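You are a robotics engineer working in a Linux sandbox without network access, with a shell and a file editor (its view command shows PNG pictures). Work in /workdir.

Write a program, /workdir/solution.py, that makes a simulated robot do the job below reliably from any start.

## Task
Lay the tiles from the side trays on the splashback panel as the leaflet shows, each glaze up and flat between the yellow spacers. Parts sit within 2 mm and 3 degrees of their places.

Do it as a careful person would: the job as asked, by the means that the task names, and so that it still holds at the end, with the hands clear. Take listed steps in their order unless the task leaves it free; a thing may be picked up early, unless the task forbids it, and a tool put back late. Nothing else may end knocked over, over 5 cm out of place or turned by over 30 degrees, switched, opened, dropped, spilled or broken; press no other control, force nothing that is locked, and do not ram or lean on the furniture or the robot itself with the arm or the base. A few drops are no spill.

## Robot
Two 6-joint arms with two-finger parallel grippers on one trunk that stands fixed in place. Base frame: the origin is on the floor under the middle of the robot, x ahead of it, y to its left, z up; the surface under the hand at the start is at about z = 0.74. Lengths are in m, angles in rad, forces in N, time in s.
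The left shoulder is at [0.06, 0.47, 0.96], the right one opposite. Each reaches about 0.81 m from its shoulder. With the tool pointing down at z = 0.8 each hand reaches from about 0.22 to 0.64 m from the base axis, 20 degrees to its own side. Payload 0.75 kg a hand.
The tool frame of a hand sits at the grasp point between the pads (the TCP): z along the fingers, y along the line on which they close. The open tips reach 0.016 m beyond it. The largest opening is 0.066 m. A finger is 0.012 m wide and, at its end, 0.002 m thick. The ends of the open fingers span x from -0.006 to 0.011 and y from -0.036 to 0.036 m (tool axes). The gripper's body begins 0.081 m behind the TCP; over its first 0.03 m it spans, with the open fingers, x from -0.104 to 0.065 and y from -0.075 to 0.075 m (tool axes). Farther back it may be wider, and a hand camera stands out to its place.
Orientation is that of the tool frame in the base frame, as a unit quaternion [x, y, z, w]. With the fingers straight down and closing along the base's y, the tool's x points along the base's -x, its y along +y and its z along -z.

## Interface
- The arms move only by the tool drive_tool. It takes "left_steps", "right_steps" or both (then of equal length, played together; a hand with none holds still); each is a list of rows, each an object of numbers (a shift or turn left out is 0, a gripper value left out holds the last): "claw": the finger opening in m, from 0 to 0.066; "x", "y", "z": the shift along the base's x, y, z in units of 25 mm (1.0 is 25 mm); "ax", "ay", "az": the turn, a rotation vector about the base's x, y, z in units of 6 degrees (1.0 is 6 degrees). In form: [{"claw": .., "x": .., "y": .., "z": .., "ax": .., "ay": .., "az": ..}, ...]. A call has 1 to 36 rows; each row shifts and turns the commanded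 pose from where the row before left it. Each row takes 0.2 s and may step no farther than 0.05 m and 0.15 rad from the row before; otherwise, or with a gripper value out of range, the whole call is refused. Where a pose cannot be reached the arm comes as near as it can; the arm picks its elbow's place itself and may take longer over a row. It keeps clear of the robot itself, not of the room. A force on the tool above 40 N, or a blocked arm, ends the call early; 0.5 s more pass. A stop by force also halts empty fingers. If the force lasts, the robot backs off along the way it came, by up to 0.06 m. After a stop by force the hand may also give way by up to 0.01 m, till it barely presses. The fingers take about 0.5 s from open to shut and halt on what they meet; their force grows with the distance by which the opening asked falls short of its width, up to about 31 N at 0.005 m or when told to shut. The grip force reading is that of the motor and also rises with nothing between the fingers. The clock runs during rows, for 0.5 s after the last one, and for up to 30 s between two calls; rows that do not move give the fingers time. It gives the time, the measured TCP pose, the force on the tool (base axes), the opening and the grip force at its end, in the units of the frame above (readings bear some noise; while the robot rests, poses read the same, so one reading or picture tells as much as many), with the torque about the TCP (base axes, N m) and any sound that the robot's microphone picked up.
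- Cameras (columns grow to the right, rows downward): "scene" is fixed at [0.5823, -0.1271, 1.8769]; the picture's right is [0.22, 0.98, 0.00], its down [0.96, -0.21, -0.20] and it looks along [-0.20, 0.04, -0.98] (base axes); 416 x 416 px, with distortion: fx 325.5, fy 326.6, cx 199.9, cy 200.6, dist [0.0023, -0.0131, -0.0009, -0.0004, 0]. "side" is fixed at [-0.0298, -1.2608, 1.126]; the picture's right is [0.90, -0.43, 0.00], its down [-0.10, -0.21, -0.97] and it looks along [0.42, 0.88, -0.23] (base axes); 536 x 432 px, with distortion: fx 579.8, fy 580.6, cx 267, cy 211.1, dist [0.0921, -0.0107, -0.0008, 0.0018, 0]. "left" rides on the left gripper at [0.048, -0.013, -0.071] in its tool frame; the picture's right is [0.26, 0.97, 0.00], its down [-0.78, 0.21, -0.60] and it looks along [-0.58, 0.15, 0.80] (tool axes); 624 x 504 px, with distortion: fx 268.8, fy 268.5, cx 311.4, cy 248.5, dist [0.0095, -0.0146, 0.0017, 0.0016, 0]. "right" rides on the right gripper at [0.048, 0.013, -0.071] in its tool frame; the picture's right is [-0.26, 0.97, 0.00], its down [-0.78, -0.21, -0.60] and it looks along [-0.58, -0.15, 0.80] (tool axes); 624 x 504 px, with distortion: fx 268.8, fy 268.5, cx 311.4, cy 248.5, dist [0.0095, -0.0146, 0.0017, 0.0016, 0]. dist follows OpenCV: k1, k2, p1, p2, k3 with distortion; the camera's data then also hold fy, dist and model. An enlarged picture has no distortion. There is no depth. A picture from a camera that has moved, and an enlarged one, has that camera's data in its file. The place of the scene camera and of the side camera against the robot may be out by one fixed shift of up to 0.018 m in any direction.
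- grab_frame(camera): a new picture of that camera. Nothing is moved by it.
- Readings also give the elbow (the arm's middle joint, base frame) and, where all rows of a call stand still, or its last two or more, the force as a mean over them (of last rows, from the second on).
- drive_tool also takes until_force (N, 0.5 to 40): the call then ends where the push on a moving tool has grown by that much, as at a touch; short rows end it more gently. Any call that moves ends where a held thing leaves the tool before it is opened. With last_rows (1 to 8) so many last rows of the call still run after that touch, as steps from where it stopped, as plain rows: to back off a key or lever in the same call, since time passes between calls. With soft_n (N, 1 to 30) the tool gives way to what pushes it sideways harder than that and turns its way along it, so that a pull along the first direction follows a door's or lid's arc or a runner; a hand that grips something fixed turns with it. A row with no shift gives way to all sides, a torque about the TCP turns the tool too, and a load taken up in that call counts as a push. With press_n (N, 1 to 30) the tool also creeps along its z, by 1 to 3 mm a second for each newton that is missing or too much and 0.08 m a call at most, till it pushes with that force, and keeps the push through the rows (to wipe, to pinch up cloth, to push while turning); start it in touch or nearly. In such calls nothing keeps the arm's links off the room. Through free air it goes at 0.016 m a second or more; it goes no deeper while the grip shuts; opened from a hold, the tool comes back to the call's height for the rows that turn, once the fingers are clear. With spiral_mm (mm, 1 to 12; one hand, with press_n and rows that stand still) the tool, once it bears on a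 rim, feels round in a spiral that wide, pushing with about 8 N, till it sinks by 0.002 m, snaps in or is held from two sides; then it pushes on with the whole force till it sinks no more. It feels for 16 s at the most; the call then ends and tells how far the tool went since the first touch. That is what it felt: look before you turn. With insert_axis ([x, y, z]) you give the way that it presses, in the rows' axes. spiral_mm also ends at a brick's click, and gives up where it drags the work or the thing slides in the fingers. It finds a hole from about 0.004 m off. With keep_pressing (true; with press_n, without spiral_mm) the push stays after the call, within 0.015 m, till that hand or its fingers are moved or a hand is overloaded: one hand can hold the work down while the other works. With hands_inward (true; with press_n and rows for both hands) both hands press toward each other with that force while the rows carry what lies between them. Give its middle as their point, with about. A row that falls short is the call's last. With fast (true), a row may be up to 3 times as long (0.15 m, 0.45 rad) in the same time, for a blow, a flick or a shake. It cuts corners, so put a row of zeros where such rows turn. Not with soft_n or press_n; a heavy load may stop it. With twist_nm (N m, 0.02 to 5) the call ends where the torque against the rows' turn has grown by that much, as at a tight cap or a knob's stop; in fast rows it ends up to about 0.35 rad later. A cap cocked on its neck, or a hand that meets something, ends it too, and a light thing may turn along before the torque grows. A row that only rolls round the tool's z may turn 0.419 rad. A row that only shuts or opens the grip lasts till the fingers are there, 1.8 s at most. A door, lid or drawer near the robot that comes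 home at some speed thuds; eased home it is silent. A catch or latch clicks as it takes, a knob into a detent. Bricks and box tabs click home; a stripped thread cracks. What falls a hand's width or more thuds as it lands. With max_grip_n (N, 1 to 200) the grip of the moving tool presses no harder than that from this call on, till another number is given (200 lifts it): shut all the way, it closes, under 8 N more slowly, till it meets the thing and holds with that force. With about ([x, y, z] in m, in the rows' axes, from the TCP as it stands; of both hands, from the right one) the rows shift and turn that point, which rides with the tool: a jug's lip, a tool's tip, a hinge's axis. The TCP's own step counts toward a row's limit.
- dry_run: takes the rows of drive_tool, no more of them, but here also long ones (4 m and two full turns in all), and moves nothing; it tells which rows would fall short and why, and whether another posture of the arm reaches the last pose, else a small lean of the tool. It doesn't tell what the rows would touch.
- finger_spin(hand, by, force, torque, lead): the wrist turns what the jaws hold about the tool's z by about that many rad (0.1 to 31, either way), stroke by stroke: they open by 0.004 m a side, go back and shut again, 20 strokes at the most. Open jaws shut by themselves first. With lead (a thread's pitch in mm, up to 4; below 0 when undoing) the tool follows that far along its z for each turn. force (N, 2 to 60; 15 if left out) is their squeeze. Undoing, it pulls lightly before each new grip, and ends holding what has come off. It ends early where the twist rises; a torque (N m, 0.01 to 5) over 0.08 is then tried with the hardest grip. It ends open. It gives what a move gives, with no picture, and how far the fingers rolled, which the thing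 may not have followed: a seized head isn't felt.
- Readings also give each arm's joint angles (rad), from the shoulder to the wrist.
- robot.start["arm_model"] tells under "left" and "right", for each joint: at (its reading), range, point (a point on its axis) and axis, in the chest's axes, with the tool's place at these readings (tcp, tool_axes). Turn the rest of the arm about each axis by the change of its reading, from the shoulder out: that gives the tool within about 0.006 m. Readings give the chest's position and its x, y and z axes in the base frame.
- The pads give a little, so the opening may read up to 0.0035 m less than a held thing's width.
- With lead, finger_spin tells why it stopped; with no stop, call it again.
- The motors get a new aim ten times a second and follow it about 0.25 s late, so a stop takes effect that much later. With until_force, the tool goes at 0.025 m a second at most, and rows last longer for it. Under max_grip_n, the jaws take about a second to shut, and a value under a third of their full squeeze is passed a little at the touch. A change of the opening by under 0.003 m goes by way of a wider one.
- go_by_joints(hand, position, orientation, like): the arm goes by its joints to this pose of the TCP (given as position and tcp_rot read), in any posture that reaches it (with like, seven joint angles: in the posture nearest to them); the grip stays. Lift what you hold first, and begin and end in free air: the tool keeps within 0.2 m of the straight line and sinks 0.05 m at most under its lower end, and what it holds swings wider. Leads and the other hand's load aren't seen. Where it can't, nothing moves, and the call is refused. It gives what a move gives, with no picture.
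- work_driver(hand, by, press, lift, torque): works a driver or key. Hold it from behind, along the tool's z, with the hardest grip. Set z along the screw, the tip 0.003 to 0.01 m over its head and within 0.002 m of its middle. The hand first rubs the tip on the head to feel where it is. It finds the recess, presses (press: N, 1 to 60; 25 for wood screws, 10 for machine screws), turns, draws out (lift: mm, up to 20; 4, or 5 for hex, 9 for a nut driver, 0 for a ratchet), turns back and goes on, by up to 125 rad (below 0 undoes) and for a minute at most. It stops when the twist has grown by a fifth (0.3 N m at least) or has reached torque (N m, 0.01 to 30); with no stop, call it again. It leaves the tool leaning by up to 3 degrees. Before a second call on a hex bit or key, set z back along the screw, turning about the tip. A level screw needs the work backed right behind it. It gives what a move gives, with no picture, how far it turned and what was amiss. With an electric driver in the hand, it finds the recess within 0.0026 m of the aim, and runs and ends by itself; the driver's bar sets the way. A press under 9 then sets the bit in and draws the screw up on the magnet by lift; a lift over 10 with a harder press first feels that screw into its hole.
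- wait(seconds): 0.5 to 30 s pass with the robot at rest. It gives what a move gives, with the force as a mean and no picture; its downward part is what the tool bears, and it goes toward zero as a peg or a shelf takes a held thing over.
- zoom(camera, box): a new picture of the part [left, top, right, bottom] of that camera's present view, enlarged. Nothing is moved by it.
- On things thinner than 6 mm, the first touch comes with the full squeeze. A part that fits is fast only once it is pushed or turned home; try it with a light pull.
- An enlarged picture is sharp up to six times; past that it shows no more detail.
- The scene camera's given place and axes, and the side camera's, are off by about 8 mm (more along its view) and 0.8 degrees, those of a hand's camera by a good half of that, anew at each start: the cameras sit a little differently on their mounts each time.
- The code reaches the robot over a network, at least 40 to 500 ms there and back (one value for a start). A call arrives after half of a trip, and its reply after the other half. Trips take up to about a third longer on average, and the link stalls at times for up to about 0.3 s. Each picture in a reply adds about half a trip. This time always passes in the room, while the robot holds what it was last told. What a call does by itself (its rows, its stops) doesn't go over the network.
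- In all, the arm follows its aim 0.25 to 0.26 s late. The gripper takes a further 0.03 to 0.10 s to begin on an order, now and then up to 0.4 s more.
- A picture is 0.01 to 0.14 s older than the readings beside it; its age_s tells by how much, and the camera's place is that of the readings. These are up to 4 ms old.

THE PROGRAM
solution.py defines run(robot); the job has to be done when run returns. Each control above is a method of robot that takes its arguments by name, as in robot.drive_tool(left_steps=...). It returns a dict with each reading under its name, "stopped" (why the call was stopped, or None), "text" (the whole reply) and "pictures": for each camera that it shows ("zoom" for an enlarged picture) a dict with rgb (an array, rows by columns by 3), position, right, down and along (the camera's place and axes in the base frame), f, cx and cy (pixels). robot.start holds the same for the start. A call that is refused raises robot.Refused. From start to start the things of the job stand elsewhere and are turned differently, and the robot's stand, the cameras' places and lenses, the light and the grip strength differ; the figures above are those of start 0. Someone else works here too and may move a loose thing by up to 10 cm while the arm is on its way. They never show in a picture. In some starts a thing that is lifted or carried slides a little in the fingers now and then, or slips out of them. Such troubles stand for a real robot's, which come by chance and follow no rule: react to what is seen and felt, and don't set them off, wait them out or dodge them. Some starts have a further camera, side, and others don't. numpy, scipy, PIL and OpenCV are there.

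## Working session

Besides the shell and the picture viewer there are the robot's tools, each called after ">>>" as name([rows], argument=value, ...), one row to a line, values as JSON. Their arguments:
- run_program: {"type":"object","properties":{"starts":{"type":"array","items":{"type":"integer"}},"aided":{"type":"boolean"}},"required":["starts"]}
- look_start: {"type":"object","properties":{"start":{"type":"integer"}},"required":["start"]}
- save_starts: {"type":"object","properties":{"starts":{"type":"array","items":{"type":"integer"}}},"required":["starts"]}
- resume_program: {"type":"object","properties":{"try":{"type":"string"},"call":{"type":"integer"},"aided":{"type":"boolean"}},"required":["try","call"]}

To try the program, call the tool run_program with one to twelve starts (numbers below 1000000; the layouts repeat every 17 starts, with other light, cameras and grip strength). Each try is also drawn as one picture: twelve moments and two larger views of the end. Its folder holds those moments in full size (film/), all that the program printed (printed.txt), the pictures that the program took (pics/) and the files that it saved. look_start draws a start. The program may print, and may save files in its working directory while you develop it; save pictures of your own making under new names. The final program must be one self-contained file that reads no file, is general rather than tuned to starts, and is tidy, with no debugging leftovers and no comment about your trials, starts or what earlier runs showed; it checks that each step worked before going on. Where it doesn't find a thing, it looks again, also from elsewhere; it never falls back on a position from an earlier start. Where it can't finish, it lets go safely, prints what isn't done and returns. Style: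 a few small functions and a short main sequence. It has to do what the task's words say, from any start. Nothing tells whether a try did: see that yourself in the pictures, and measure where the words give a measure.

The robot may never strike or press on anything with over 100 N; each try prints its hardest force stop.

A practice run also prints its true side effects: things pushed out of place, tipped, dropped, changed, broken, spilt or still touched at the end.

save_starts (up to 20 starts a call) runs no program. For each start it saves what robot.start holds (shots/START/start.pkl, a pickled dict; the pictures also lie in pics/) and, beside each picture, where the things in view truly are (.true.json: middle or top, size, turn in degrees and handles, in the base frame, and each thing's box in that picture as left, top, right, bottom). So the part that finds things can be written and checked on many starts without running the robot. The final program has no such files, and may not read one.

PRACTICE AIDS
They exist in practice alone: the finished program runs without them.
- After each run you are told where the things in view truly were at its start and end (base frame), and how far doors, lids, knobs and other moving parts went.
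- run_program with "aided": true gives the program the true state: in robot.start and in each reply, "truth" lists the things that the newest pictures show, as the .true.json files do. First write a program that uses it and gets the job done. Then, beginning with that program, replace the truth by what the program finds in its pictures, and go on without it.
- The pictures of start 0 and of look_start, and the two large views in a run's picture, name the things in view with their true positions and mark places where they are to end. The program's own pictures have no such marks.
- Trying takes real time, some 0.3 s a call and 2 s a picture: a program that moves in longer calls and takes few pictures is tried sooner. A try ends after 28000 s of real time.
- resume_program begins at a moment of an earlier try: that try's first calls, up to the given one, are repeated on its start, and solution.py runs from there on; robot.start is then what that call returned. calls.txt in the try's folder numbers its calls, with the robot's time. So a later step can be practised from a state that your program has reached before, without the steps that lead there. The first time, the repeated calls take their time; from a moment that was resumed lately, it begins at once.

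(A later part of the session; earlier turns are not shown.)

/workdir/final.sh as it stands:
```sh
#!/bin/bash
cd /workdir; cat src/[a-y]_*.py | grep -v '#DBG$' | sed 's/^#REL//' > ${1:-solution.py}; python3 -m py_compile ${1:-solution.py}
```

```bash
cd /workdir; ./final.sh /tmp/final_check.py; wc /tmp/final_check.py; sed -n 1,420p /tmp/final_check.py
```

```text
 1569 10587 75238 /tmp/final_check.py
"""Lays the tiles of the two side trays on the splashback panel, row by row as the leaflet shows."""
import contextlib
import itertools

import cv2
import numpy as np
from scipy.spatial.transform import Rotation

MM = 0.001
DEG = np.pi / 180
TABLE_Z, TRAY_Z, BED_Z = 0.740, 0.744, 0.761
HALF, THICK, BEVEL, GLAZE = 24 * MM, 10 * MM, 1 * MM, 3 * MM
PITCH = 51.5 * MM
# A spacer's bar: half length, half width, half width of its ridge, height of shoulder and ridge.
BAR = np.array([10, 1.22, 0.35, 2.8, 5.0]) * MM
TIP_Z = 16 * MM
SPACERS = np.array([[i * PITCH, j * PITCH, 0] for i in range(4) for j in range(7)])


# ---------------------------------------------------------------- poses

def rot(v):
    return cv2.Rodrigues(np.asarray(v, float))[0]


def rvec(R):
    return Rotation.from_matrix(R).as_rotvec()


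def pose(p=(0, 0, 0), R=np.eye(3)):
    T = np.eye(4)
    T[:3, :3], T[:3, 3] = R, p
    return T


def flat(x, y, z, yaw=0.0):
    return pose((x, y, z), rot([0, 0, yaw]))


def inv(T):
    return pose(-T[:3, :3].T @ T[:3, 3], T[:3, :3].T)


def apply(T, X):
    return np.asarray(X) @ T[:3, :3].T + T[:3, 3]


def twist(T):
    return np.r_[T[:3, 3], rvec(T[:3, :3])]


def untwist(v):
    return pose(v[:3], rot(v[3:]))


def raised(T, dz):
    return pose((0, 0, dz)) @ T


def yaw_of(T):
    return np.arctan2(T[1, 0] - T[0, 1], T[0, 0] + T[1, 1])


def norm(v):
    return np.linalg.norm(v, axis=-1)


# ---------------------------------------------------------------- pictures

def gain_of(robot, camera):
    """The factor that brings the pictures of a dark camera up to the usual brightness."""
    return max(1.0, 150 / float(np.percentile(robot.start["pictures"][camera]["rgb"].mean(2), 90) + 1))


class View:
    """A picture with its lens; T is the camera's place as given with it."""

    def __init__(self, pic, gain=1.0):
        self.rgb = pic["rgb"].astype(np.float32) * gain
        self.size = np.array(self.rgb.shape[1::-1])
        self.f = np.array([pic["f"], pic.get("fy", pic["f"])])
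        self.c = np.array([pic["cx"], pic["cy"]])
        self.dist = pic.get("dist")
        u, _, vt = np.linalg.svd(np.c_[pic["right"], pic["down"], pic["along"]])
        self.T = pose(pic["position"], u @ vt)
        self.yellow = (self.rgb[..., 0] + self.rgb[..., 1]) / 2 - self.rgb[..., 2]
        self.tones = np.dstack([self.rgb.mean(2), 2.5 * (self.rgb[..., 0] - self.rgb[..., 2])])
        self.hidden = np.zeros(self.rgb.shape[:2], np.float32)
        self.spacer_mask = cv2.dilate(self.yellow_mask().astype(np.float32), np.ones((7, 7)))

    def px(self, T, X):
        """Pixels of the points X of a thing whose pose in the camera's frame is T."""
        C = apply(T, X)
        p = C[..., :2] / np.maximum(C[..., 2:], 2 * MM)
        if self.dist is not None:
            k1, k2, p1, p2, k3 = self.dist
            x, y = np.clip(p[..., 0], -2, 2), np.clip(p[..., 1], -2, 2)
            r = np.minimum(x * x + y * y, 2.5)
            p = p * (1 + r * (k1 + r * (k2 + r * k3)))[..., None] + np.stack(
                [2 * p1 * x * y + p2 * (r + 2 * x * x), p1 * (r + 2 * y * y) + 2 * p2 * x * y], -1)
        return p * self.f + self.c

    def on_plane(self, T, uv, z):
        """Where the rays of these pixels meet the level z of a thing at T."""
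        C = inv(T)
        ray = np.c_[(uv - self.c) / self.f, np.ones(len(uv))] @ C[:3, :3].T
        return C[:3, 3] + ray * ((z - C[2, 3]) / np.minimum(ray[:, 2], -0.02))[:, None]

    def sees(self, uv, margin=3):
        inside = ((uv > margin) & (uv < self.size - 1 - margin)).all(-1)
        return inside & (sample(self.hidden, uv) < 0.01)

    def yellow_mask(self):
        grey = np.percentile(self.yellow, 30)
        red, green = self.rgb[..., 0], self.rgb[..., 1]
        return (self.yellow - grey > 25 + 0.22 * green) & (red > 0.85 * green) & (red < 1.5 * green)


def sample(img, uv):
    """The picture's values at pixels uv of any shape."""
    pts = np.clip(uv, -1e4, 1e4).reshape(-1, 2).astype(np.float32)
    count = len(pts)
    pts = np.pad(pts, ((0, 1024 - count % 1024), (0, 0))).reshape(-1, 1024, 2)
    out = cv2.remap(img, pts, None, cv2.INTER_LINEAR, borderMode=cv2.BORDER_REPLICATE)
    return out.reshape((-1,) + img.shape[2:])[:count].reshape(uv.shape[:-1] + img.shape[2:])


def depth_inside(poly, uv):
    """How far the pixels lie inside a convex polygon (below 0 outside)."""
    d = np.roll(poly, -1, 0) - poly
    n = np.c_[-d[:, 1], d[:, 0]] / np.maximum(norm(d), 1e-9)[:, None]
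    return ((uv[:, None] - poly) * n).sum(-1).min(1)


def hull_of(uv):
    return cv2.convexHull(uv.astype(np.float32), returnPoints=False)[:, 0]


def edge_points(view, T, segments, spacing):
    """Points along 3D segments, their segment numbers, and the picture's normals there."""
    segments = np.asarray(segments).reshape(-1, 2, 3)
    ends = view.px(T, segments)
    d = ends[:, 1] - ends[:, 0]
    count = np.minimum(norm(d) // spacing, 60).astype(int)
    k = np.repeat(np.arange(len(segments)), count)
    t = (np.arange(len(k)) - np.repeat(np.cumsum(count) - count, count) + 0.7) / (count[k] + 0.4)
    X = segments[k, 0] + t[:, None] * (segments[k, 1] - segments[k, 0])
    return X, k, np.c_[d[k, 1], -d[k, 0]] / np.maximum(norm(d[k]), 1e-9)[:, None]


def slopes(img, uv, n, reach, along=1.5):
    """Offsets along the normals, and the picture's slope at each of them."""
    s = np.arange(-reach - 1.5, reach + 1.6, 0.5)
    pts = uv[:, None] + s[:, None] * n[:, None]
    side = along * np.c_[-n[:, 1], n[:, 0]][:, None]
    profile = (sample(img, pts) + sample(img, pts + side) + sample(img, pts - side)) / 3
    return s[2:-2], profile[:, 4:] - profile[:, :-4]


def peaks(s, strength):
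    """Offset and height of the best peak in each row, with a preference for the nearer."""
    mid = strength[:, 1:-1]
    top = (mid >= strength[:, :-2]) & (mid > strength[:, 2:])
    i = (mid * top * (1 - 0.5 * (s[1:-1] / s[-1]) ** 2)).argmax(1)
    row = np.arange(len(i))
    a, b, c = (strength[row, i + k] for k in range(3))
    shift = 0.25 * (a - c) / np.minimum(a - 2 * b + c, -1e-6)
    return s[i + 1] + np.clip(shift, -0.25, 0.25), b * top[row, i]


def jacobian(view, T, X, n):
    """How the points X move along the picture's normals n as their thing shifts and turns."""
    uv = view.px(T, X)
    return np.stack([((view.px(T @ untwist(e), X) - uv) * n).sum(1) / 1e-5 for e in np.eye(6) * 1e-5], 1)


def align(view, T, X, n, goal, weight, scale, prior, sigma):
    """Shifts the pose till the points X fall on their goals, measured along n; returns pose and misses."""
    for _ in range(5):
        miss, J = ((goal - view.px(T, X)) * n).sum(1), jacobian(view, T, X, n)
        w = weight / (1 + (miss / scale) ** 2) ** 2 / (2 * np.maximum(scale, 1.0)) ** 2
        H = (J.T * w) @ J + np.diag(1 / sigma ** 2)
        T = T @ untwist(np.linalg.solve(H, J.T @ (w * miss) + twist(inv(T) @ prior) / sigma ** 2))
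    return T, ((goal - view.px(T, X)) * n).sum(1)


def spread(shift, turn):
    return np.r_[np.ones(3) * shift * MM, np.ones(3) * turn * DEG]


# ---------------------------------------------------------------- the panel

def cell_pose(cell):
    """A laid tile's place in the panel's frame; rows count from the near edge, columns from the right."""
    return pose(((cell[0] + 0.5) * PITCH, (cell[1] + 0.5) * PITCH, 0))


def spacer_bars():
    length, width, ridge, shoulder, height = BAR
    bar = np.array([[a * length, b * w, z] for w, z in ((width, 0), (width, shoulder), (ridge, height))
                    for a in (-1, 1) for b in (-1, 1)])
    return bar, bar[:, [1, 0, 2]]


def behind_tiles(T, X, tiles, margin=0.8 * MM):
    """Which of the points X a tile hides from the camera; T and the tiles' poses share a frame."""
    hidden = np.zeros(len(X), bool)
    low, high = np.array([-HALF, -HALF, 0]) - margin, np.array([HALF, HALF, THICK]) + margin
    for tile in tiles:
        P, eye = apply(inv(tile), X), inv(T @ tile)[:3, 3]
        d = eye - P
        d[abs(d) < 1e-9] = 1e-9
        a, b = (low - P) / d, (high - P) / d
        enter, leave = np.minimum(a, b).max(1), np.maximum(a, b).min(1)
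        hidden |= (leave > np.maximum(enter, 0)) & (enter < 1)
    return hidden


def spacer_outline(view, T, tiles, origin):
    """Visible points on the spacers' outlines, with normals and spacer numbers."""
    parts = [(np.zeros((0, 3)), np.zeros((0, 2)), np.zeros(0, int))]
    centres = view.px(T, SPACERS - origin)
    near = (apply(T, SPACERS - origin)[:, 2] > 0.025) & (abs(centres - view.size / 2) < view.size / 2 + 30).all(1)
    for number in np.flatnonzero(near):
        bars = [bar + SPACERS[number] - origin for bar in spacer_bars()]
        uvs = [view.px(T, bar) for bar in bars]
        hulls = [hull_of(uv) for uv in uvs]
        for a, b in ((0, 1), (1, 0)):
            pairs = [(i, j) for i, j in zip(hulls[a], np.roll(hulls[a], -1)) if max(i, j) > 3]
            X, _, n = edge_points(view, T, bars[a][np.array(pairs)], 3.0)
            keep = depth_inside(uvs[b][hulls[b]], view.px(T, X)) < -2.5
            parts.append((X[keep], n[keep], np.full(keep.sum(), number)))
    X, n, number = (np.concatenate(part) for part in zip(*parts))
    keep = view.sees(view.px(T, X)) & ~behind_tiles(T, X, [pose(-origin) @ tile for tile in tiles])
    return X[keep], n[keep], number[keep]


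def spacer_marks(view, T, tiles, origin, reach):
    """Points on the spacers' outlines with their normals, the edges found for them, weights and spacer numbers."""
    X, n, number = spacer_outline(view, T, tiles, origin)
    uv = view.px(T, X)
    s, slope = slopes(view.yellow, uv, n, reach, 1.0)
    offset, height = peaks(s, -slope)
    return X, n, uv + offset[:, None] * n, np.clip((height - 12) / 25, 0, 1), number


def joint_marks(view, T, laid, tiles, origin, reach):
    """The same for the edges of the nearest laid tiles, which weigh less for the play that tiles have."""
    marks = []
    for tile in sorted(laid, key=lambda tile: norm(tile[:3, 3] - origin - [0.02, 0, 0]))[:8]:
        others = [inv(tile) @ other for other in tiles if 0 < norm(other[:3, 3] - tile[:3, 3]) < 0.15]
        edges = tile_edges(view, T @ pose(-origin) @ tile, others, reach)
        if edges is not None:
            X, n, (offset, strength) = apply(tile, edges[0]) - origin, edges[1], peaks(*edges[2:])
            marks.append((X, n, view.px(T, X) + offset[:, None] * n, strength ** 2 / 4, np.full(len(X), -1)))
    return marks


def fit_panel(view, T, laid, others, origin):
    """Refines the panel's pose in the camera's frame; returns it and the share of edges that were found."""
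    T = prior = T @ pose(origin)
    tiles = list(laid) + list(others)
    for reach in (18, 9, 4, 2.5, 2):
        marks = [spacer_marks(view, T, tiles, origin, reach)]
        if reach < 9 or len(marks[0][0]) < 20:
            marks += joint_marks(view, T, laid, tiles, origin, min(reach + 3, 9))
        X, n, goal, weight, number = (np.concatenate(part) for part in zip(*marks))
        scale = np.where(number < 0, 2.5, max(reach / 2.5, 0.7))
        T, miss = align(view, T, X, n, goal, weight, scale, prior, spread(10, 1.2))
    spacers = ((abs(miss) < 1.2) & (weight > 0.2))[number >= 0]
    joints = ((abs(miss) < 3) & (weight > 0.02))[number < 0]
    shares = [found.mean() for found, least in ((spacers, 20), (joints, 60)) if len(found) > least]
    return T @ pose(-origin), np.mean(shares or 0)


def yellow_blobs(view, T):
    """Middles of the spacer-sized yellow patches, in the frame of a level thing at T."""
    mask = cv2.morphologyEx(view.yellow_mask().astype(np.uint8), cv2.MORPH_CLOSE, np.ones((3, 3)))
    _, _, stats, middles = cv2.connectedComponentsWithStats(mask)
    X = view.on_plane(T, middles[1:], 3 * MM)
    extent = stats[1:, 2:4].max(1) * apply(T, X)[:, 2] / view.f[0]
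    keep = (extent > 2.5 * MM) & (extent < 40 * MM) & (stats[1:, 4] >= 4)
    return X[keep], middles[1:][keep]


def find_panel(view):
    """The panel's pose in the base frame, from the spacers in a picture of the scene camera; or None."""
    blobs = yellow_blobs(view, inv(view.T) @ pose((0, 0, BED_Z)))[0] @ [1, 1j, 0]
    steps = (blobs[:, None] - blobs).ravel()
    steps = steps[abs(abs(steps) - PITCH) < 5 * MM]
    if len(steps) < 20:
        return None
    grid = SPACERS @ [1, 1j, 0]
    turned = grid * np.exp(1j * np.angle((steps ** 4).sum()) / 4)
    origins = (blobs[:, None] - turned).ravel()
    gaps = abs(origins[:, None, None] + turned[:, None] - blobs)
    best = gaps[np.minimum(gaps.min(2), 12 * MM).sum(1).argmin()]
    found = best.min(1) < 8 * MM
    rows, columns = found.reshape(4, 7).sum(1), found.reshape(4, 7).sum(0)
    if found.sum() < 16 or min(rows[0], rows[-1]) < 2 or min(columns[0], columns[-1]) < 1:
        return None
    a, b = grid[found], blobs[best.argmin(1)[found]]
    yaw = np.angle(((b - b.mean()) * np.conj(a - a.mean())).sum())
    origin = b.mean() - a.mean() * np.exp(1j * yaw)
    return flat(origin.real, origin.imag, BED_Z, yaw)


def pair_spacers(view, T, uv, tops):
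    """Refines the pose by pairing each yellow patch with the nearest spacer."""
    prior = T
    for gate in np.array([22, 16, 10, 7]) * MM:
        gaps = norm(view.on_plane(T, uv, 3 * MM)[:, None] - tops)
        keep = gaps.min(1) < gate
        X, n = np.repeat(tops[gaps.argmin(1)[keep]], 2, 0), np.tile(np.eye(2), (keep.sum(), 1))
        scale = 0.4 * gate * view.f[0] / norm(T[:3, 3])
        T, _ = align(view, T, X, n, np.repeat(uv[keep], 2, 0), 40.0, scale, prior, spread(10, 3))
    return T


def match_spacers(view, T, tiles, origin, limit):
    """Coarse pose of the panel, up to limit from T: the one that leaves fewest spacers and yellow patches unpaired."""
    uv, tops, tries = yellow_blobs(view, T)[1], SPACERS + [0, 0, 3 * MM], [(np.inf, T)]
    steps = np.arange(-(limit // 0.015), limit // 0.015 + 1) * 0.015
    for x, y in itertools.product(steps, repeat=2) if len(uv) else ():
        P = pair_spacers(view, T @ pose(origin + [x, y, 0]), uv, tops - origin) @ pose(-origin)
        gaps = np.minimum(norm(view.on_plane(P, uv, 3 * MM)[:, None] - tops), 10 * MM)
        shown = view.sees(view.px(P, tops), 8) & ~behind_tiles(P, tops + [0, 0, 2 * MM], tiles, 0)
        moved = norm(apply(P, origin) - apply(T, origin))
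        if moved < 1.3 * limit:
            tries.append((gaps.min(1).sum() + (gaps.min(0) - 4 * MM)[shown].clip(0).sum() + 0.1 * moved, P))
    return min(tries, key=lambda t: t[0])[1]


# ---------------------------------------------------------------- tiles

def ring(half, z):
    return np.array([[1, 1, 0], [-1, 1, 0], [-1, -1, 0], [1, -1, 0]]) * half + [0, 0, z]


BODY = np.r_[ring(HALF, 0), ring(HALF, THICK - BEVEL), ring(HALF - BEVEL, THICK)]
OVER = pose((0, 0, THICK), rot([np.pi, 0, 0]))
TOP_EDGE, FOOT_EDGE, GLAZE_EDGE = range(3)
MAP_CORNER = np.array([0.22, -0.66, 0.76])


def tile_lines(view, T):
    """The lines that a tile shows, with their kinds: its outline and the border of its glaze, or else its back."""
    eye, hull = inv(T)[:3, 3], hull_of(view.px(T, BODY))
    back, borders = (np.stack([np.roll(X, -1, 0), X], 1) for X in (ring(HALF, 0), ring(HALF, THICK - GLAZE)))
    if eye[2] < 0:
        return back, np.full(4, TOP_EDGE)
    side_pixels = (borders.mean(1)[:, :2] @ eye[:2] / HALF - HALF) * THICK * view.f[0] / (eye @ eye)
    borders, pairs = borders[side_pixels > 2.5], np.c_[hull, np.roll(hull, -1)]
    foot = (pairs.min(1) < 4) & (len(borders) > 0)
    outline = np.where(foot[:, None, None], np.minimum(BODY, [1, 1, THICK - GLAZE])[pairs], BODY[pairs])
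    return np.r_[outline, borders], np.r_[np.where(foot, FOOT_EDGE, TOP_EDGE), np.full(len(borders), GLAZE_EDGE)]


def tile_outline(view, T, others=()):
    """Visible points on the lines of a tile, with normals, kinds and line numbers."""
    lines, kinds = tile_lines(view, T)
    X, k, n = edge_points(view, T, lines, 4.0)
    kind, uv = kinds[k], view.px(T, X)
    away = np.where((kind == GLAZE_EDGE)[:, None], view.px(T, X - [0, 0, MM]) - uv, n)
    n = n * np.sign((away * n).sum(1))[:, None]
    keep = view.sees(uv) & ~behind_tiles(T, X, others, -0.3 * MM)
    keep &= (kind == TOP_EDGE) | (sample(view.spacer_mask, uv) == 0)
    return X[keep], n[keep], kind[keep], k[keep]


def tile_edges(view, T, others, reach):
    """Outline points, normals, offsets along them and how much each offset looks like that edge (0 to 1)."""
    X, n, kind, edge = tile_outline(view, T, others)
    if len(X) < 25:
        return None
    s, slope = slopes(view.tones, view.px(T, X), n, reach)
    order = np.arange(len(X))
    near = (edge[:, None] == edge) & (abs(order[:, None] - order) <= 3)
    slope = np.tensordot(near / near.sum(1, keepdims=True), slope, 1)
    strength = np.maximum(np.choose(kind[:, None], [norm(slope), -slope[..., 1], slope[..., 1]]), 0)
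    return X, n, s, strength ** 1.5 / (strength ** 1.5 + 14 ** 1.5)


def search_tile(view, T, others, sigma, reach):
    """The pose near T on which most edges agree, out of many that are drawn through a few of them and then improved."""
    edges = tile_edges(view, T, others, reach)
    if edges is None:
        return T
    X, n, s, strength = edges
    J, dice, points = jacobian(view, T, X, n) * sigma, np.random.default_rng(0), np.arange(len(X))
    strength = strength * ((strength >= np.roll(strength, 1, 1)) & (strength > np.roll(strength, -1, 1)))
    odds, moves = np.cumsum(strength ** 3 + 1e-9, 1), [np.zeros((1, 6))]
    for count in (2, 3, 4, 5, 6, 8):
        rows = dice.integers(len(X), size=(400, count))
        offsets = s[(odds[rows] < dice.random(rows.shape + (1,)) * odds[rows, -1:]).sum(2)]
        Jt = J[rows].transpose(0, 2, 1)
        moves.append(np.linalg.solve(Jt @ J[rows] + np.eye(6), Jt @ offsets[..., None])[..., 0])
    moves = np.concatenate(moves)
    for width, keep in ((8, 500), (6, 200), (4, 60), (3, 20), (2, 1)):
        steps = np.arange(-width, width + 1)
        windows = np.lib.stride_tricks.sliding_window_view(np.pad(strength, ((0, 0), (width, width))), len(steps), 1)
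        windows = windows * (1 - 0.7 * (steps / width) ** 2)
        columns = np.clip(np.rint((moves @ J.T - s[0]) * 2).astype(int), 0, len(s) - 1)
        weights = windows.max(2)[points, columns]
        best = np.argsort(0.012 * (moves ** 2).sum(1) - weights.mean(1))[:keep]
        offsets = (s + steps[windows.argmax(2)] / 2)[points, columns[best]]
        Jt = J.T * weights[best, None] ** 2 / width
        moves = np.linalg.solve(Jt @ J + np.eye(6), Jt @ offsets[..., None])[..., 0]
    return T @ untwist(moves[0] * sigma)


def fit_tile(view, T, others=(), sigma=spread(3, 2), reach=28, face_down=False):
    """Refines a tile's pose in the camera's frame; returns it and the share of its edges that were found."""
    if face_down:
        T, share = fit_tile(view, T @ OVER, [OVER @ other for other in others], sigma, reach)
        return T @ OVER, share
    prior, T = T, search_tile(view, T, others, sigma, reach)
    for reach in (4, 2.5, 2):
        edges = tile_edges(view, T, others, reach)
        if edges is None:
```

```bash
cd /workdir; sed -n 420,820p /tmp/final_check.py
```

```text
        if edges is None:
            return prior, 0.0
        X, n, s, strength = edges
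        offset, weight = peaks(s, strength)
        goal = view.px(T, X) + offset[:, None] * n
        T, miss = align(view, T, X, n, goal, weight ** 2, reach / 2.5, prior, sigma)
    return T, ((abs(miss) < 1.2) & (weight > 0.25)).mean()


def border_shows(view, T):
    """Whether the border of the glaze is where the pose has it; unlike the outline, it shows on any background."""
    edges, border = tile_edges(view, T, (), 2), tile_outline(view, T)[2] == GLAZE_EDGE
    if edges is None or not border.any():
        return False
    offset, weight = peaks(*edges[2:])
    return ((abs(offset) < 1.2) & (weight > 0.25))[border].mean() > 0.7


def square_scores(image, known, step):
    """For a picture from above: how well each pixel fits as the middle of a tile's top, and at which turn."""
    size, half = len(image), HALF / step
    smooth = cv2.GaussianBlur(image, (0, 0), 0.8)
    gx, gy = cv2.Sobel(smooth, -1, 1, 0), cv2.Sobel(smooth, -1, 0, 1)
    level = 12 + 0.25 * cv2.blur(smooth.max(2), (5, 5))
    length, middle = int(1.7 * half) | 1, ((size - 1) / 2,) * 2
    best, turns = np.zeros((2, size, size), np.float32)
    for degrees in range(0, 90, 3):
        c, s = np.cos(degrees * DEG), np.sin(degrees * DEG)
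        across = [np.abs(g).max(2) / 4 for g in (float(c) * gx + float(s) * gy, float(c) * gy - float(s) * gx)]
        turn = cv2.getRotationMatrix2D(middle, degrees, 1)
        seen = cv2.warpAffine(known, turn, (size, size))
        sides, insides = [], []
        for axis, box in enumerate([(1, length), (length, 1)]):
            edge = np.maximum(across[axis] - 2 * across[1 - axis], 0)
            edge = cv2.warpAffine(edge / (edge + 0.4 * level), turn, (size, size)) * seen
            line = (cv2.blur(edge, box) + 0.02) / (cv2.blur(seen, box) + 0.1)
            sides += [np.roll(line, sign * round(half), 1 - axis) for sign in (-1, 1)]
            insides.append(cv2.blur(edge, (length - 4, length - 4)))
        score = np.prod(sides, 0) ** 0.25 - 1.5 * np.maximum(*insides)
        score = cv2.warpAffine(score, turn, (size, size), flags=cv2.WARP_INVERSE_MAP | cv2.INTER_LINEAR)
        turns[score > best] = degrees * DEG
        best = np.maximum(best, score)
    return best, turns


def find_squares(view, T, radius, least=0.3, step=MM):
    """Poses of the level tiles that lie within the radius of a place T, in that place's frame, the clearest first."""
    count = round((radius + 1.5 * HALF) / step)
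    y, x = np.mgrid[-count:count + 1, -count:count + 1] * step
    X = np.stack([x, y, np.full_like(x, THICK)], -1)
    uv = view.px(T, X)
    known = cv2.erode((view.sees(uv) & (apply(T, X)[..., 2] > 0.02)).astype(np.float32), np.ones((3, 3)))
    score, turns = square_scores(sample(view.rgb, uv), known, step)
    score[np.hypot(x, y) > radius] = 0
    found = []
    while score.max() > least:
        at = np.unravel_index(score.argmax(), score.shape)
        found.append((flat(x[at], y[at], 0, turns[at]), score[at]))
        score[np.hypot(x - x[at], y - y[at]) < 1.6 * HALF] = 0
    return found


def hunt_tile(view, guess, others, tilts, face_down):
    """The tile near a level guess that fits best, trying these tilts; returns its pose and the share of edges found."""
    def merit(fit):
        return fit[1] - 0.05 * norm(fit[0][:3, 3] - guess[:3, 3]) / 0.02

    slants = {(0, 0)} | {(tilt * x, tilt * y) for tilt in tilts for x, y in ((1, 0), (-1, 0), (0, 1), (0, -1))}
    tries = []
    for slant, z in itertools.product(np.array(sorted(slants)), (-5, 5, 15) if tilts else (-7, 0, 7)):
        plane = guess @ pose((0, 0, z * MM + HALF * np.sin(norm(slant))), rot([*slant, 0]))
        tries += [(score, plane @ flat(*T[:3, 3], (yaw_of(T) + np.pi / 4) % (np.pi / 2) - np.pi / 4))
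                  for T, score in find_squares(view, plane, 0.03, 0.15, 1.5 * MM)[:1]]
    starts = [guess] + [T for _, T in sorted(tries, key=lambda t: -t[0])[:9]]
    sigma, fitted = spread(4, 5 if tilts else 3), []
    for keep in (4, 2, 0):
        refined = [fit_tile(view, T, [inv(T) @ other for other in others], sigma, 18, face_down) for T in starts]
        fitted += refined
        starts = [T for T, _ in sorted(refined, key=merit)[::-1][:keep] if tilts and max(fitted, key=merit)[1] < 0.9]
    return max(fitted, key=merit)


def table_map(views):
    """The table as seen from above, a pixel to the millimetre: the mean of what these pictures show."""
    X = MAP_CORNER + np.moveaxis(np.mgrid[:580, :1320, :1], 0, -1)[:, :, 0] * MM
    total, count = 0, 1e-6
    for view in views:
        uv = view.px(inv(view.T), X)
        seen = view.sees(uv)[..., None]
        total, count = total + sample(view.rgb, uv) * seen, count + seen
    return cv2.GaussianBlur(total / count, (0, 0), 0.8)


def bare_mask(image, white):
    """Where a map has the colour of a tile's unglazed body."""
    red, green, blue = np.moveaxis(image / white, -1, 0)
    return np.uint8((green < 0.94 * red) & (0.62 * red < blue) & (blue < green) & (image.min(2) < 225))


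def changed_mask(image, before, tiles):
    """Where a map differs from an earlier one by more than shadows and these tiles account for."""
    change = np.log((image + 15) / (before + 15))
    light = change.mean(2, keepdims=True)
    mask = np.uint8((abs(light[..., 0]) > 0.4) | (norm(change - light) > 0.07))
    for tile in tiles:
        cv2.fillConvexPoly(mask, np.int32((apply(tile, ring(HALF + 7 * MM, 0)) - MAP_CORNER)[:, 1::-1] / MM), 0)
    return mask


def patches(mask, least):
    """Middle and width of the patches on a map that are as long as a tile; x points across each."""
    mask = cv2.morphologyEx(mask, cv2.MORPH_OPEN, np.ones((least, least)))
    for outline in cv2.findContours(mask, cv2.RETR_EXTERNAL, cv2.CHAIN_APPROX_SIMPLE)[0]:
        (column, row), size, degrees = cv2.minAreaRect(outline)
        if 36 < max(size) < 70 and min(size) < 56:
            yaw = (90 * (size[0] < size[1]) - degrees) * DEG
            yield flat(*MAP_CORNER + [row * MM, column * MM, 0], yaw), min(size) * MM


def glaze_of(view, T):
    """The median colour of what shows of a tile's top."""
    grid = np.linspace(-0.8, 0.8, 9) * HALF
    uv = view.px(T, [[x, y, THICK] for x in grid for y in grid])
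    seen = view.sees(uv)
    return np.median(sample(view.rgb, uv[seen] if seen.any() else uv), 0) + 1


# ---------------------------------------------------------------- the arms

SHOULDER = np.array([0.06, 0.47, 0.96])
UPPER_ARM, FOREARM, HAND = 0.3059, 0.300, 0.1997
# Joints: waist, upper arm from the vertical, elbow's bend, forearm's roll, wrist's bend, tool's roll.
LOWEST = np.array([-1.7, -0.9, 0.15, -1.7, 0.3, -2.9])
HIGHEST = np.array([1.7, 1.408, 2.6, 1.7, 2.15, 2.9])
SLACK, BACK_OFF = np.array([[1.5, 19, 3, 3, 3, 3], [4, 21, 9, 9, 9, 9]]) * 1e-3
SAG = np.array([0, 0.024, 0, 0, 0, 0])
CLOSE_VIEW, FINGER_VIEW = [104, 0, 520, 336], [156, 90, 468, 342]


class Trouble(Exception):
    """A step did not work out."""


class ForceStop(Trouble):
    """The arm stopped on its force reading, which the joints' friction alone can raise that far."""


def tool_turn(yaw, lean):
    """Fingers down, closing across the direction yaw and leaning out along it."""
    return rot([0, 0, yaw]) @ rot([0, np.pi - lean, 0])


def finger_lines(width):
    """The outlines of both fingers as the hand's camera sees them, in the tool frame."""
    line = np.array([[12.3, 19.3, -24], [4.3, 1.5, 16], [4.3, 0, 16], [-5.7, 0, 16], [-23.1, 4.8, -34]]) * MM
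    line[:, 1] += width / 2 + 0.1 * MM
    return line[::-1], line * [1, -1, 1]


def fit_fingers(views, widths, T):
    """The tool's pose in the camera's frame, from pictures of the fingers, and the share of edges found."""
    def outline(view, width):
        lines = [np.stack([line[:-1], line[1:]], 1) for line in finger_lines(width)]
        X, _, n = edge_points(view, T, lines, 4.0)
        return X[X[:, 2] > -5 * MM], n[X[:, 2] > -5 * MM]

    steps = np.arange(-18, 18.1, 1.5) * MM
    shifts, score = np.array(list(itertools.product(steps, repeat=3))), 0
    for view, width in zip(views, widths):
        X, n = (part[::3] for part in outline(view, width))
        light = np.minimum(cv2.GaussianBlur(view.rgb[..., 1], (0, 0), 2), np.percentile(view.rgb[..., 1], 50))
        uv = view.px(T, X + shifts[:, None])
        score = score + (sample(light, uv + 5 * n) - sample(light, uv - 5 * n)).mean(1)
    T = prior = T @ pose(shifts[score.argmax()])
    for reach in (12, 6, 3, 2):
        parts = []
        for view, width in zip(views, widths):
            X, n = outline(view, width)
            uv = view.px(T, X)
            offset, height = peaks(*slopes(view.rgb[..., 1], uv, n, reach))
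            parts.append((X, n, uv + offset[:, None] * n, np.clip((height - 8) / 25, 0, 1) * view.sees(uv)))
        X, n, goal, weight = (np.concatenate(part) for part in zip(*parts))
        T, miss = align(views[0], T, X, n, goal, weight, max(reach / 2.5, 0.8), prior, spread(5, 1))
    return T, ((abs(miss) < 1) & (weight > 0.1)).mean()


class Arm:
    """One arm. Its joints come to rest short of their aims, and its camera tells where they really put the tool."""

    def __init__(self, robot, name):
        self.robot, self.name, self.side = robot, name, 1 if name == "left" else -1
        self.shoulder = SHOULDER * [1, self.side, 1]
        self.reading = robot.start
        self.mount = inv(self.read_pose()) @ View(robot.start["pictures"][name]).T
        self.aim, self.way, self.pressed, self.parked = self.q - SAG / 2, np.ones(6), 0.0, False
        self.errors, self.bearings, self.fixes, self.recent = np.zeros(9), [], [], []
        self.tile, self.held, self.least_bend = None, None, 0.0

    def read_pose(self):
        turn = Rotation.from_quat(self.reading[self.name + "_tcp_rot"]).as_matrix()
        return pose(self.reading[self.name + "_position"], turn)

    @property
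    def q(self):
        return self.inverse(self.read_pose())

    @property
    def width(self):
        return self.reading[self.name + "_width"]

    def forward(self, q):
        """The tool's pose at these joint angles, and how it moves with each of them."""
        R, p, joints = np.eye(3), self.shoulder, []
        for angle, axis, length in zip(q, (2, 1, 1, 2, 1, 2), (0, UPPER_ARM, FOREARM, 0, HAND, 0)):
            joints.append((R[:, axis], p))
            R = R @ rot(np.eye(3)[axis] * angle)
            p = p + R[:, 2] * length
        axes, points = np.array(joints).transpose(1, 0, 2)
        return pose(p, R), np.c_[np.cross(axes, p - points), axes].T

    def inverse(self, T):
        """Joint angles for a pose; out of reach, those of the arm stretched toward it."""
        x, y, z = T[:3, 3] - HAND * T[:3, 2] - self.shoulder
        cosine = (x * x + y * y + z * z - UPPER_ARM ** 2 - FOREARM ** 2) / (2 * UPPER_ARM * FOREARM)
        waist, bend = np.arctan2(y, x), np.arccos(np.clip(cosine, -1, 1))
        upper = np.arctan2(np.hypot(x, y), z) - np.arctan2(FOREARM * np.sin(bend), UPPER_ARM + FOREARM * np.cos(bend))
        M = (rot([0, 0, waist]) @ rot([0, upper + bend, 0])).T @ T[:3, :3]
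        return np.array([waist, upper, bend, np.arctan2(M[1, 2], M[0, 2]), np.arccos(np.clip(M[2, 2], -1, 1)),
                         np.arctan2(M[2, 1], -M[2, 0])])

    def solve(self, T):
        """The joint angles that will be read when the tool really is at T."""
        return self.inverse(pose(-self.errors[6:]) @ T) - self.errors[:6]

    def true_pose(self):
        return pose(self.errors[6:]) @ self.forward(self.q + self.errors[:6])[0]

    def room(self, T):
        """How far the joints stay from their limits at T; below 0 if it is out of reach."""
        q = self.solve(T)
        return min((q - LOWEST).min(), (HIGHEST - q).min())

    def tune(self, around):
        """Fits joint offsets and a shift to the places where the tool was seen, above all those near these angles."""
        sigma = np.r_[0.02, 0.03, 0.03, 0.05, 0.05, 0.05, np.ones(3) * 10 * MM]
        for _ in range(3):
            H, g = np.diag(1 / sigma ** 2), -self.errors / sigma ** 2
            for i, (q, seen) in enumerate(self.recent + self.fixes):
                T, J = self.forward(q + self.errors[:6])
                J = np.c_[J, np.eye(6, 3)]
                miss = np.r_[seen[:3, 3] - T[:3, 3] - self.errors[6:], rvec(seen[:3, :3] @ T[:3, :3].T)]
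                w = 1 / (spread(5, 1.5) * ((0.04 if i < len(self.recent) else 0.5) + norm(q - around))) ** 2
                H, g = H + (J.T * w) @ J, g + J.T @ (w * miss)
            self.errors = self.errors + np.linalg.solve(H, g)

    def learn(self, thing, seen):
        """Takes in that a thing of known pose shows at the pose 'seen' in the camera's frame."""
        self.recent.append((self.q, thing @ inv(seen) @ inv(self.mount)))
        self.tune(self.q)

    def forget(self):
        """Drops all that was learnt since the first bearings."""
        self.fixes, self.recent = list(self.bearings), []
        self.tune(self.q)

    def drive(self, aims, claw=None, **options):
        """Moves through these joint angles, one row or more for each."""
        rows, last, self.parked = [], self.forward(self.aim)[0], False
        for aim in np.clip(aims, LOWEST - 0.1, HIGHEST + 0.008):
            T = self.forward(aim)[0]
            step = np.r_[(T[:3, 3] - last[:3, 3]) / 0.025, rvec(T[:3, :3] @ last[:3, :3].T) / (6 * DEG)]
            count = int(max(norm(step[:3]) / 1.9, norm(step[3:]) / 1.4)) + 1
            row = dict(zip(("x", "y", "z", "ax", "ay", "az"), (step / count).tolist()))
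            rows += [row if claw is None else dict(row, claw=float(claw))] * count
            last, self.aim = T, aim
        for first in range(0, len(rows), 36):
            self.reading = self.robot.drive_tool(**{self.name + "_steps": rows[first:first + 36]}, **options)
            why = self.reading["stopped"]
            if why:
                self.aim = self.q - SAG / 2
                if "force" not in why:
                    raise Trouble(why)
                self.least_bend = max(self.least_bend, min(self.q[2] + 0.12, 0.85))
                raise ForceStop(why)

    def park(self):
        """Goes up and aside, out of the way of the other arm and of the scene camera."""
        if not self.parked:
            self.lift(np.clip(0.83 - self.true_pose()[2, 3], 0.01, 0.09))
            self.travel(pose((0.22, 0.74 * self.side, 1.0), tool_turn(45 * DEG * self.side, 0)))
            self.parked = True

    def holds(self):
        return 0.043 < self.width < 0.0495 and self.reading[self.name + "_gripper_force"] > 8

    def blocked(self):
        """Whether the open fingers bear on something."""
        return not self.holds() and self.reading[self.name + "_force"][2] > 19

    def route(self, start, goal):
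        """Poses from start to goal, the wrist on a straight line and the tool no lower than that between its ends."""
        turn = rvec(goal[:3, :3] @ start[:3, :3].T)
        a, b = (apply(T, [0, 0, -HAND]) for T in (start, goal))
        count = int(max(norm(goal[:3, 3] - start[:3, 3]) / 0.035, norm(b - a) / 0.035, norm(turn) / 0.12)) + 1
        path = []
        for t in np.linspace(0, 1, count + 1)[1:]:
            T = pose(a + t * (b - a), rot(t * turn) @ start[:3, :3]) @ pose((0, 0, HAND))
            T[2, 3] = start[2, 3] + t * (goal[2, 3] - start[2, 3])
            path.append(T)
        return path

    def aim_at(self, q, way):
        """What to ask for so that the joints, moving that way, come to rest at q."""
        return q - SAG + way * SLACK

    def absorb(self, q, in_air):
        """Allows from now on for half of what the arm rests off q; near the work, for no more than a light push."""
        aim, wanted, seen = self.forward(self.aim)[0], self.forward(q)[0], self.read_pose()
        shift = (seen - wanted)[:3, 3] / 2
        if not in_air:
            shift[2] = min(shift[2], 4 * MM - self.pressed)
        self.pressed = 0.0 if in_air else self.pressed + shift[2]
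        self.aim = self.inverse(pose(aim[:3, 3] + shift, rot(rvec(seen[:3, :3] @ wanted[:3, :3].T) / 2) @ aim[:3, :3]))

    def descend(self, goal, rise, lead=(), claw=None):
        """Comes down to the goal, each joint taking up its slack from the same side each time; returns the miss."""
        q, above = self.solve(goal), self.solve(raised(goal, rise))
        self.way = np.where(abs(q - above) > 0.08 * rise, np.sign(q - above), self.way)
        back = self.aim_at(above, 0) - self.way * BACK_OFF
        down = [self.aim_at(above + t * (q - above), self.way) for t in (0, 0.5, 1, 1, 1)]
        if not lead:
            back = np.where((above - self.q) * self.way > 0, down[0], back)
        self.drive([*lead, back, back, (back + down[0]) / 2, *down], claw)
        self.absorb(q, in_air=len(lead) > 0)
        return (self.true_pose() - goal)[:3, 3]

    def settle(self, goal, tries=1, rise=7 * MM):
        """Comes down to the goal, and does so again while the joints stick short of it or slide past it."""
        for _ in range(tries):
            try:
                miss = self.descend(goal, rise)
            except ForceStop:
                miss = self.descend(goal, rise)
            if abs(miss).max() < 1.3 * MM or self.blocked():
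                return

    def travel(self, goal, claw=None):
        """Goes across to a pose above the work."""
        hub = pose((0.42, 0.32 * self.side, 0.9), tool_turn(0, 0))
        above = raised(goal, 5 * MM)
        path = self.route(self.true_pose(), above)
        if min(map(self.room, path[:-1] or path)) < -0.03:
            path = self.route(self.true_pose(), hub) + self.route(hub, above)
        start = [self.solve(T) for T in path]
        for fix in self.recent[-1:]:
            self.fixes = [old for old in self.fixes if norm(old[0] - fix[0]) > 0.2] + [fix]
        self.recent = []
        self.tune(self.solve(goal))
        change = self.solve(above) - start[-1]
        lead = [self.aim_at(q + change * (i + 1) / len(start), -np.eye(6)[1]) for i, q in enumerate(start)]
        self.descend(goal, 5 * MM, lead, claw)

    def follow(self, poses):
        """Goes through poses that lie on a short straight line."""
        path, length = [self.solve(T) for T in poses], norm((poses[-1] - poses[0])[:3, 3])
        way = np.where(abs(path[-1] - path[0]) > 0.08 * length, np.sign(path[-1] - path[0]), self.way)
        self.drive([self.aim_at(q, way) for q in path])

    def lift(self, height):
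        self.follow([raised(self.true_pose(), z) for z in (0, min(height, 8 * MM), min(height, 20 * MM), height)])

    def grip(self, claw, **options):
        self.drive([self.aim] * 2, claw, **options)

    def look(self, box=CLOSE_VIEW):
        """A picture of the hand's camera, with the fingers masked and the camera where it is believed to be."""
        reply = self.robot.zoom(camera=self.name, box=box) if box else self.robot.grab_frame(camera=self.name)
        view = View(reply["pictures"]["zoom" if box else self.name], gain_of(self.robot, self.name))
        view.T = self.true_pose() @ self.mount
        for line in finger_lines(self.width):
            uv = view.px(inv(self.mount), line)
            uv[[0, -1]] += 4 * (uv[[0, -1]] - uv[[1, -2]])
            cv2.fillPoly(view.hidden, [uv.round().astype(np.int32)], 1)
        view.hidden = cv2.dilate(view.hidden, np.ones((9, 9)))
        return view

    def calibrate(self):
        """Finds how the camera sits on the hand from the outlines of the fingers; tells whether that worked."""
        views, widths = [], []
        for claw in (0.03, 0.06):
            self.drive([self.aim] * 4, claw)
            views.append(self.look(FINGER_VIEW))
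            views[-1].hidden[:] = 0
            widths.append(self.width)
        T, share = fit_fingers(views, widths, inv(self.mount))
        if share > 0.7:
            self.mount = inv(T)
        return share > 0.7


# ---------------------------------------------------------------- the site
```

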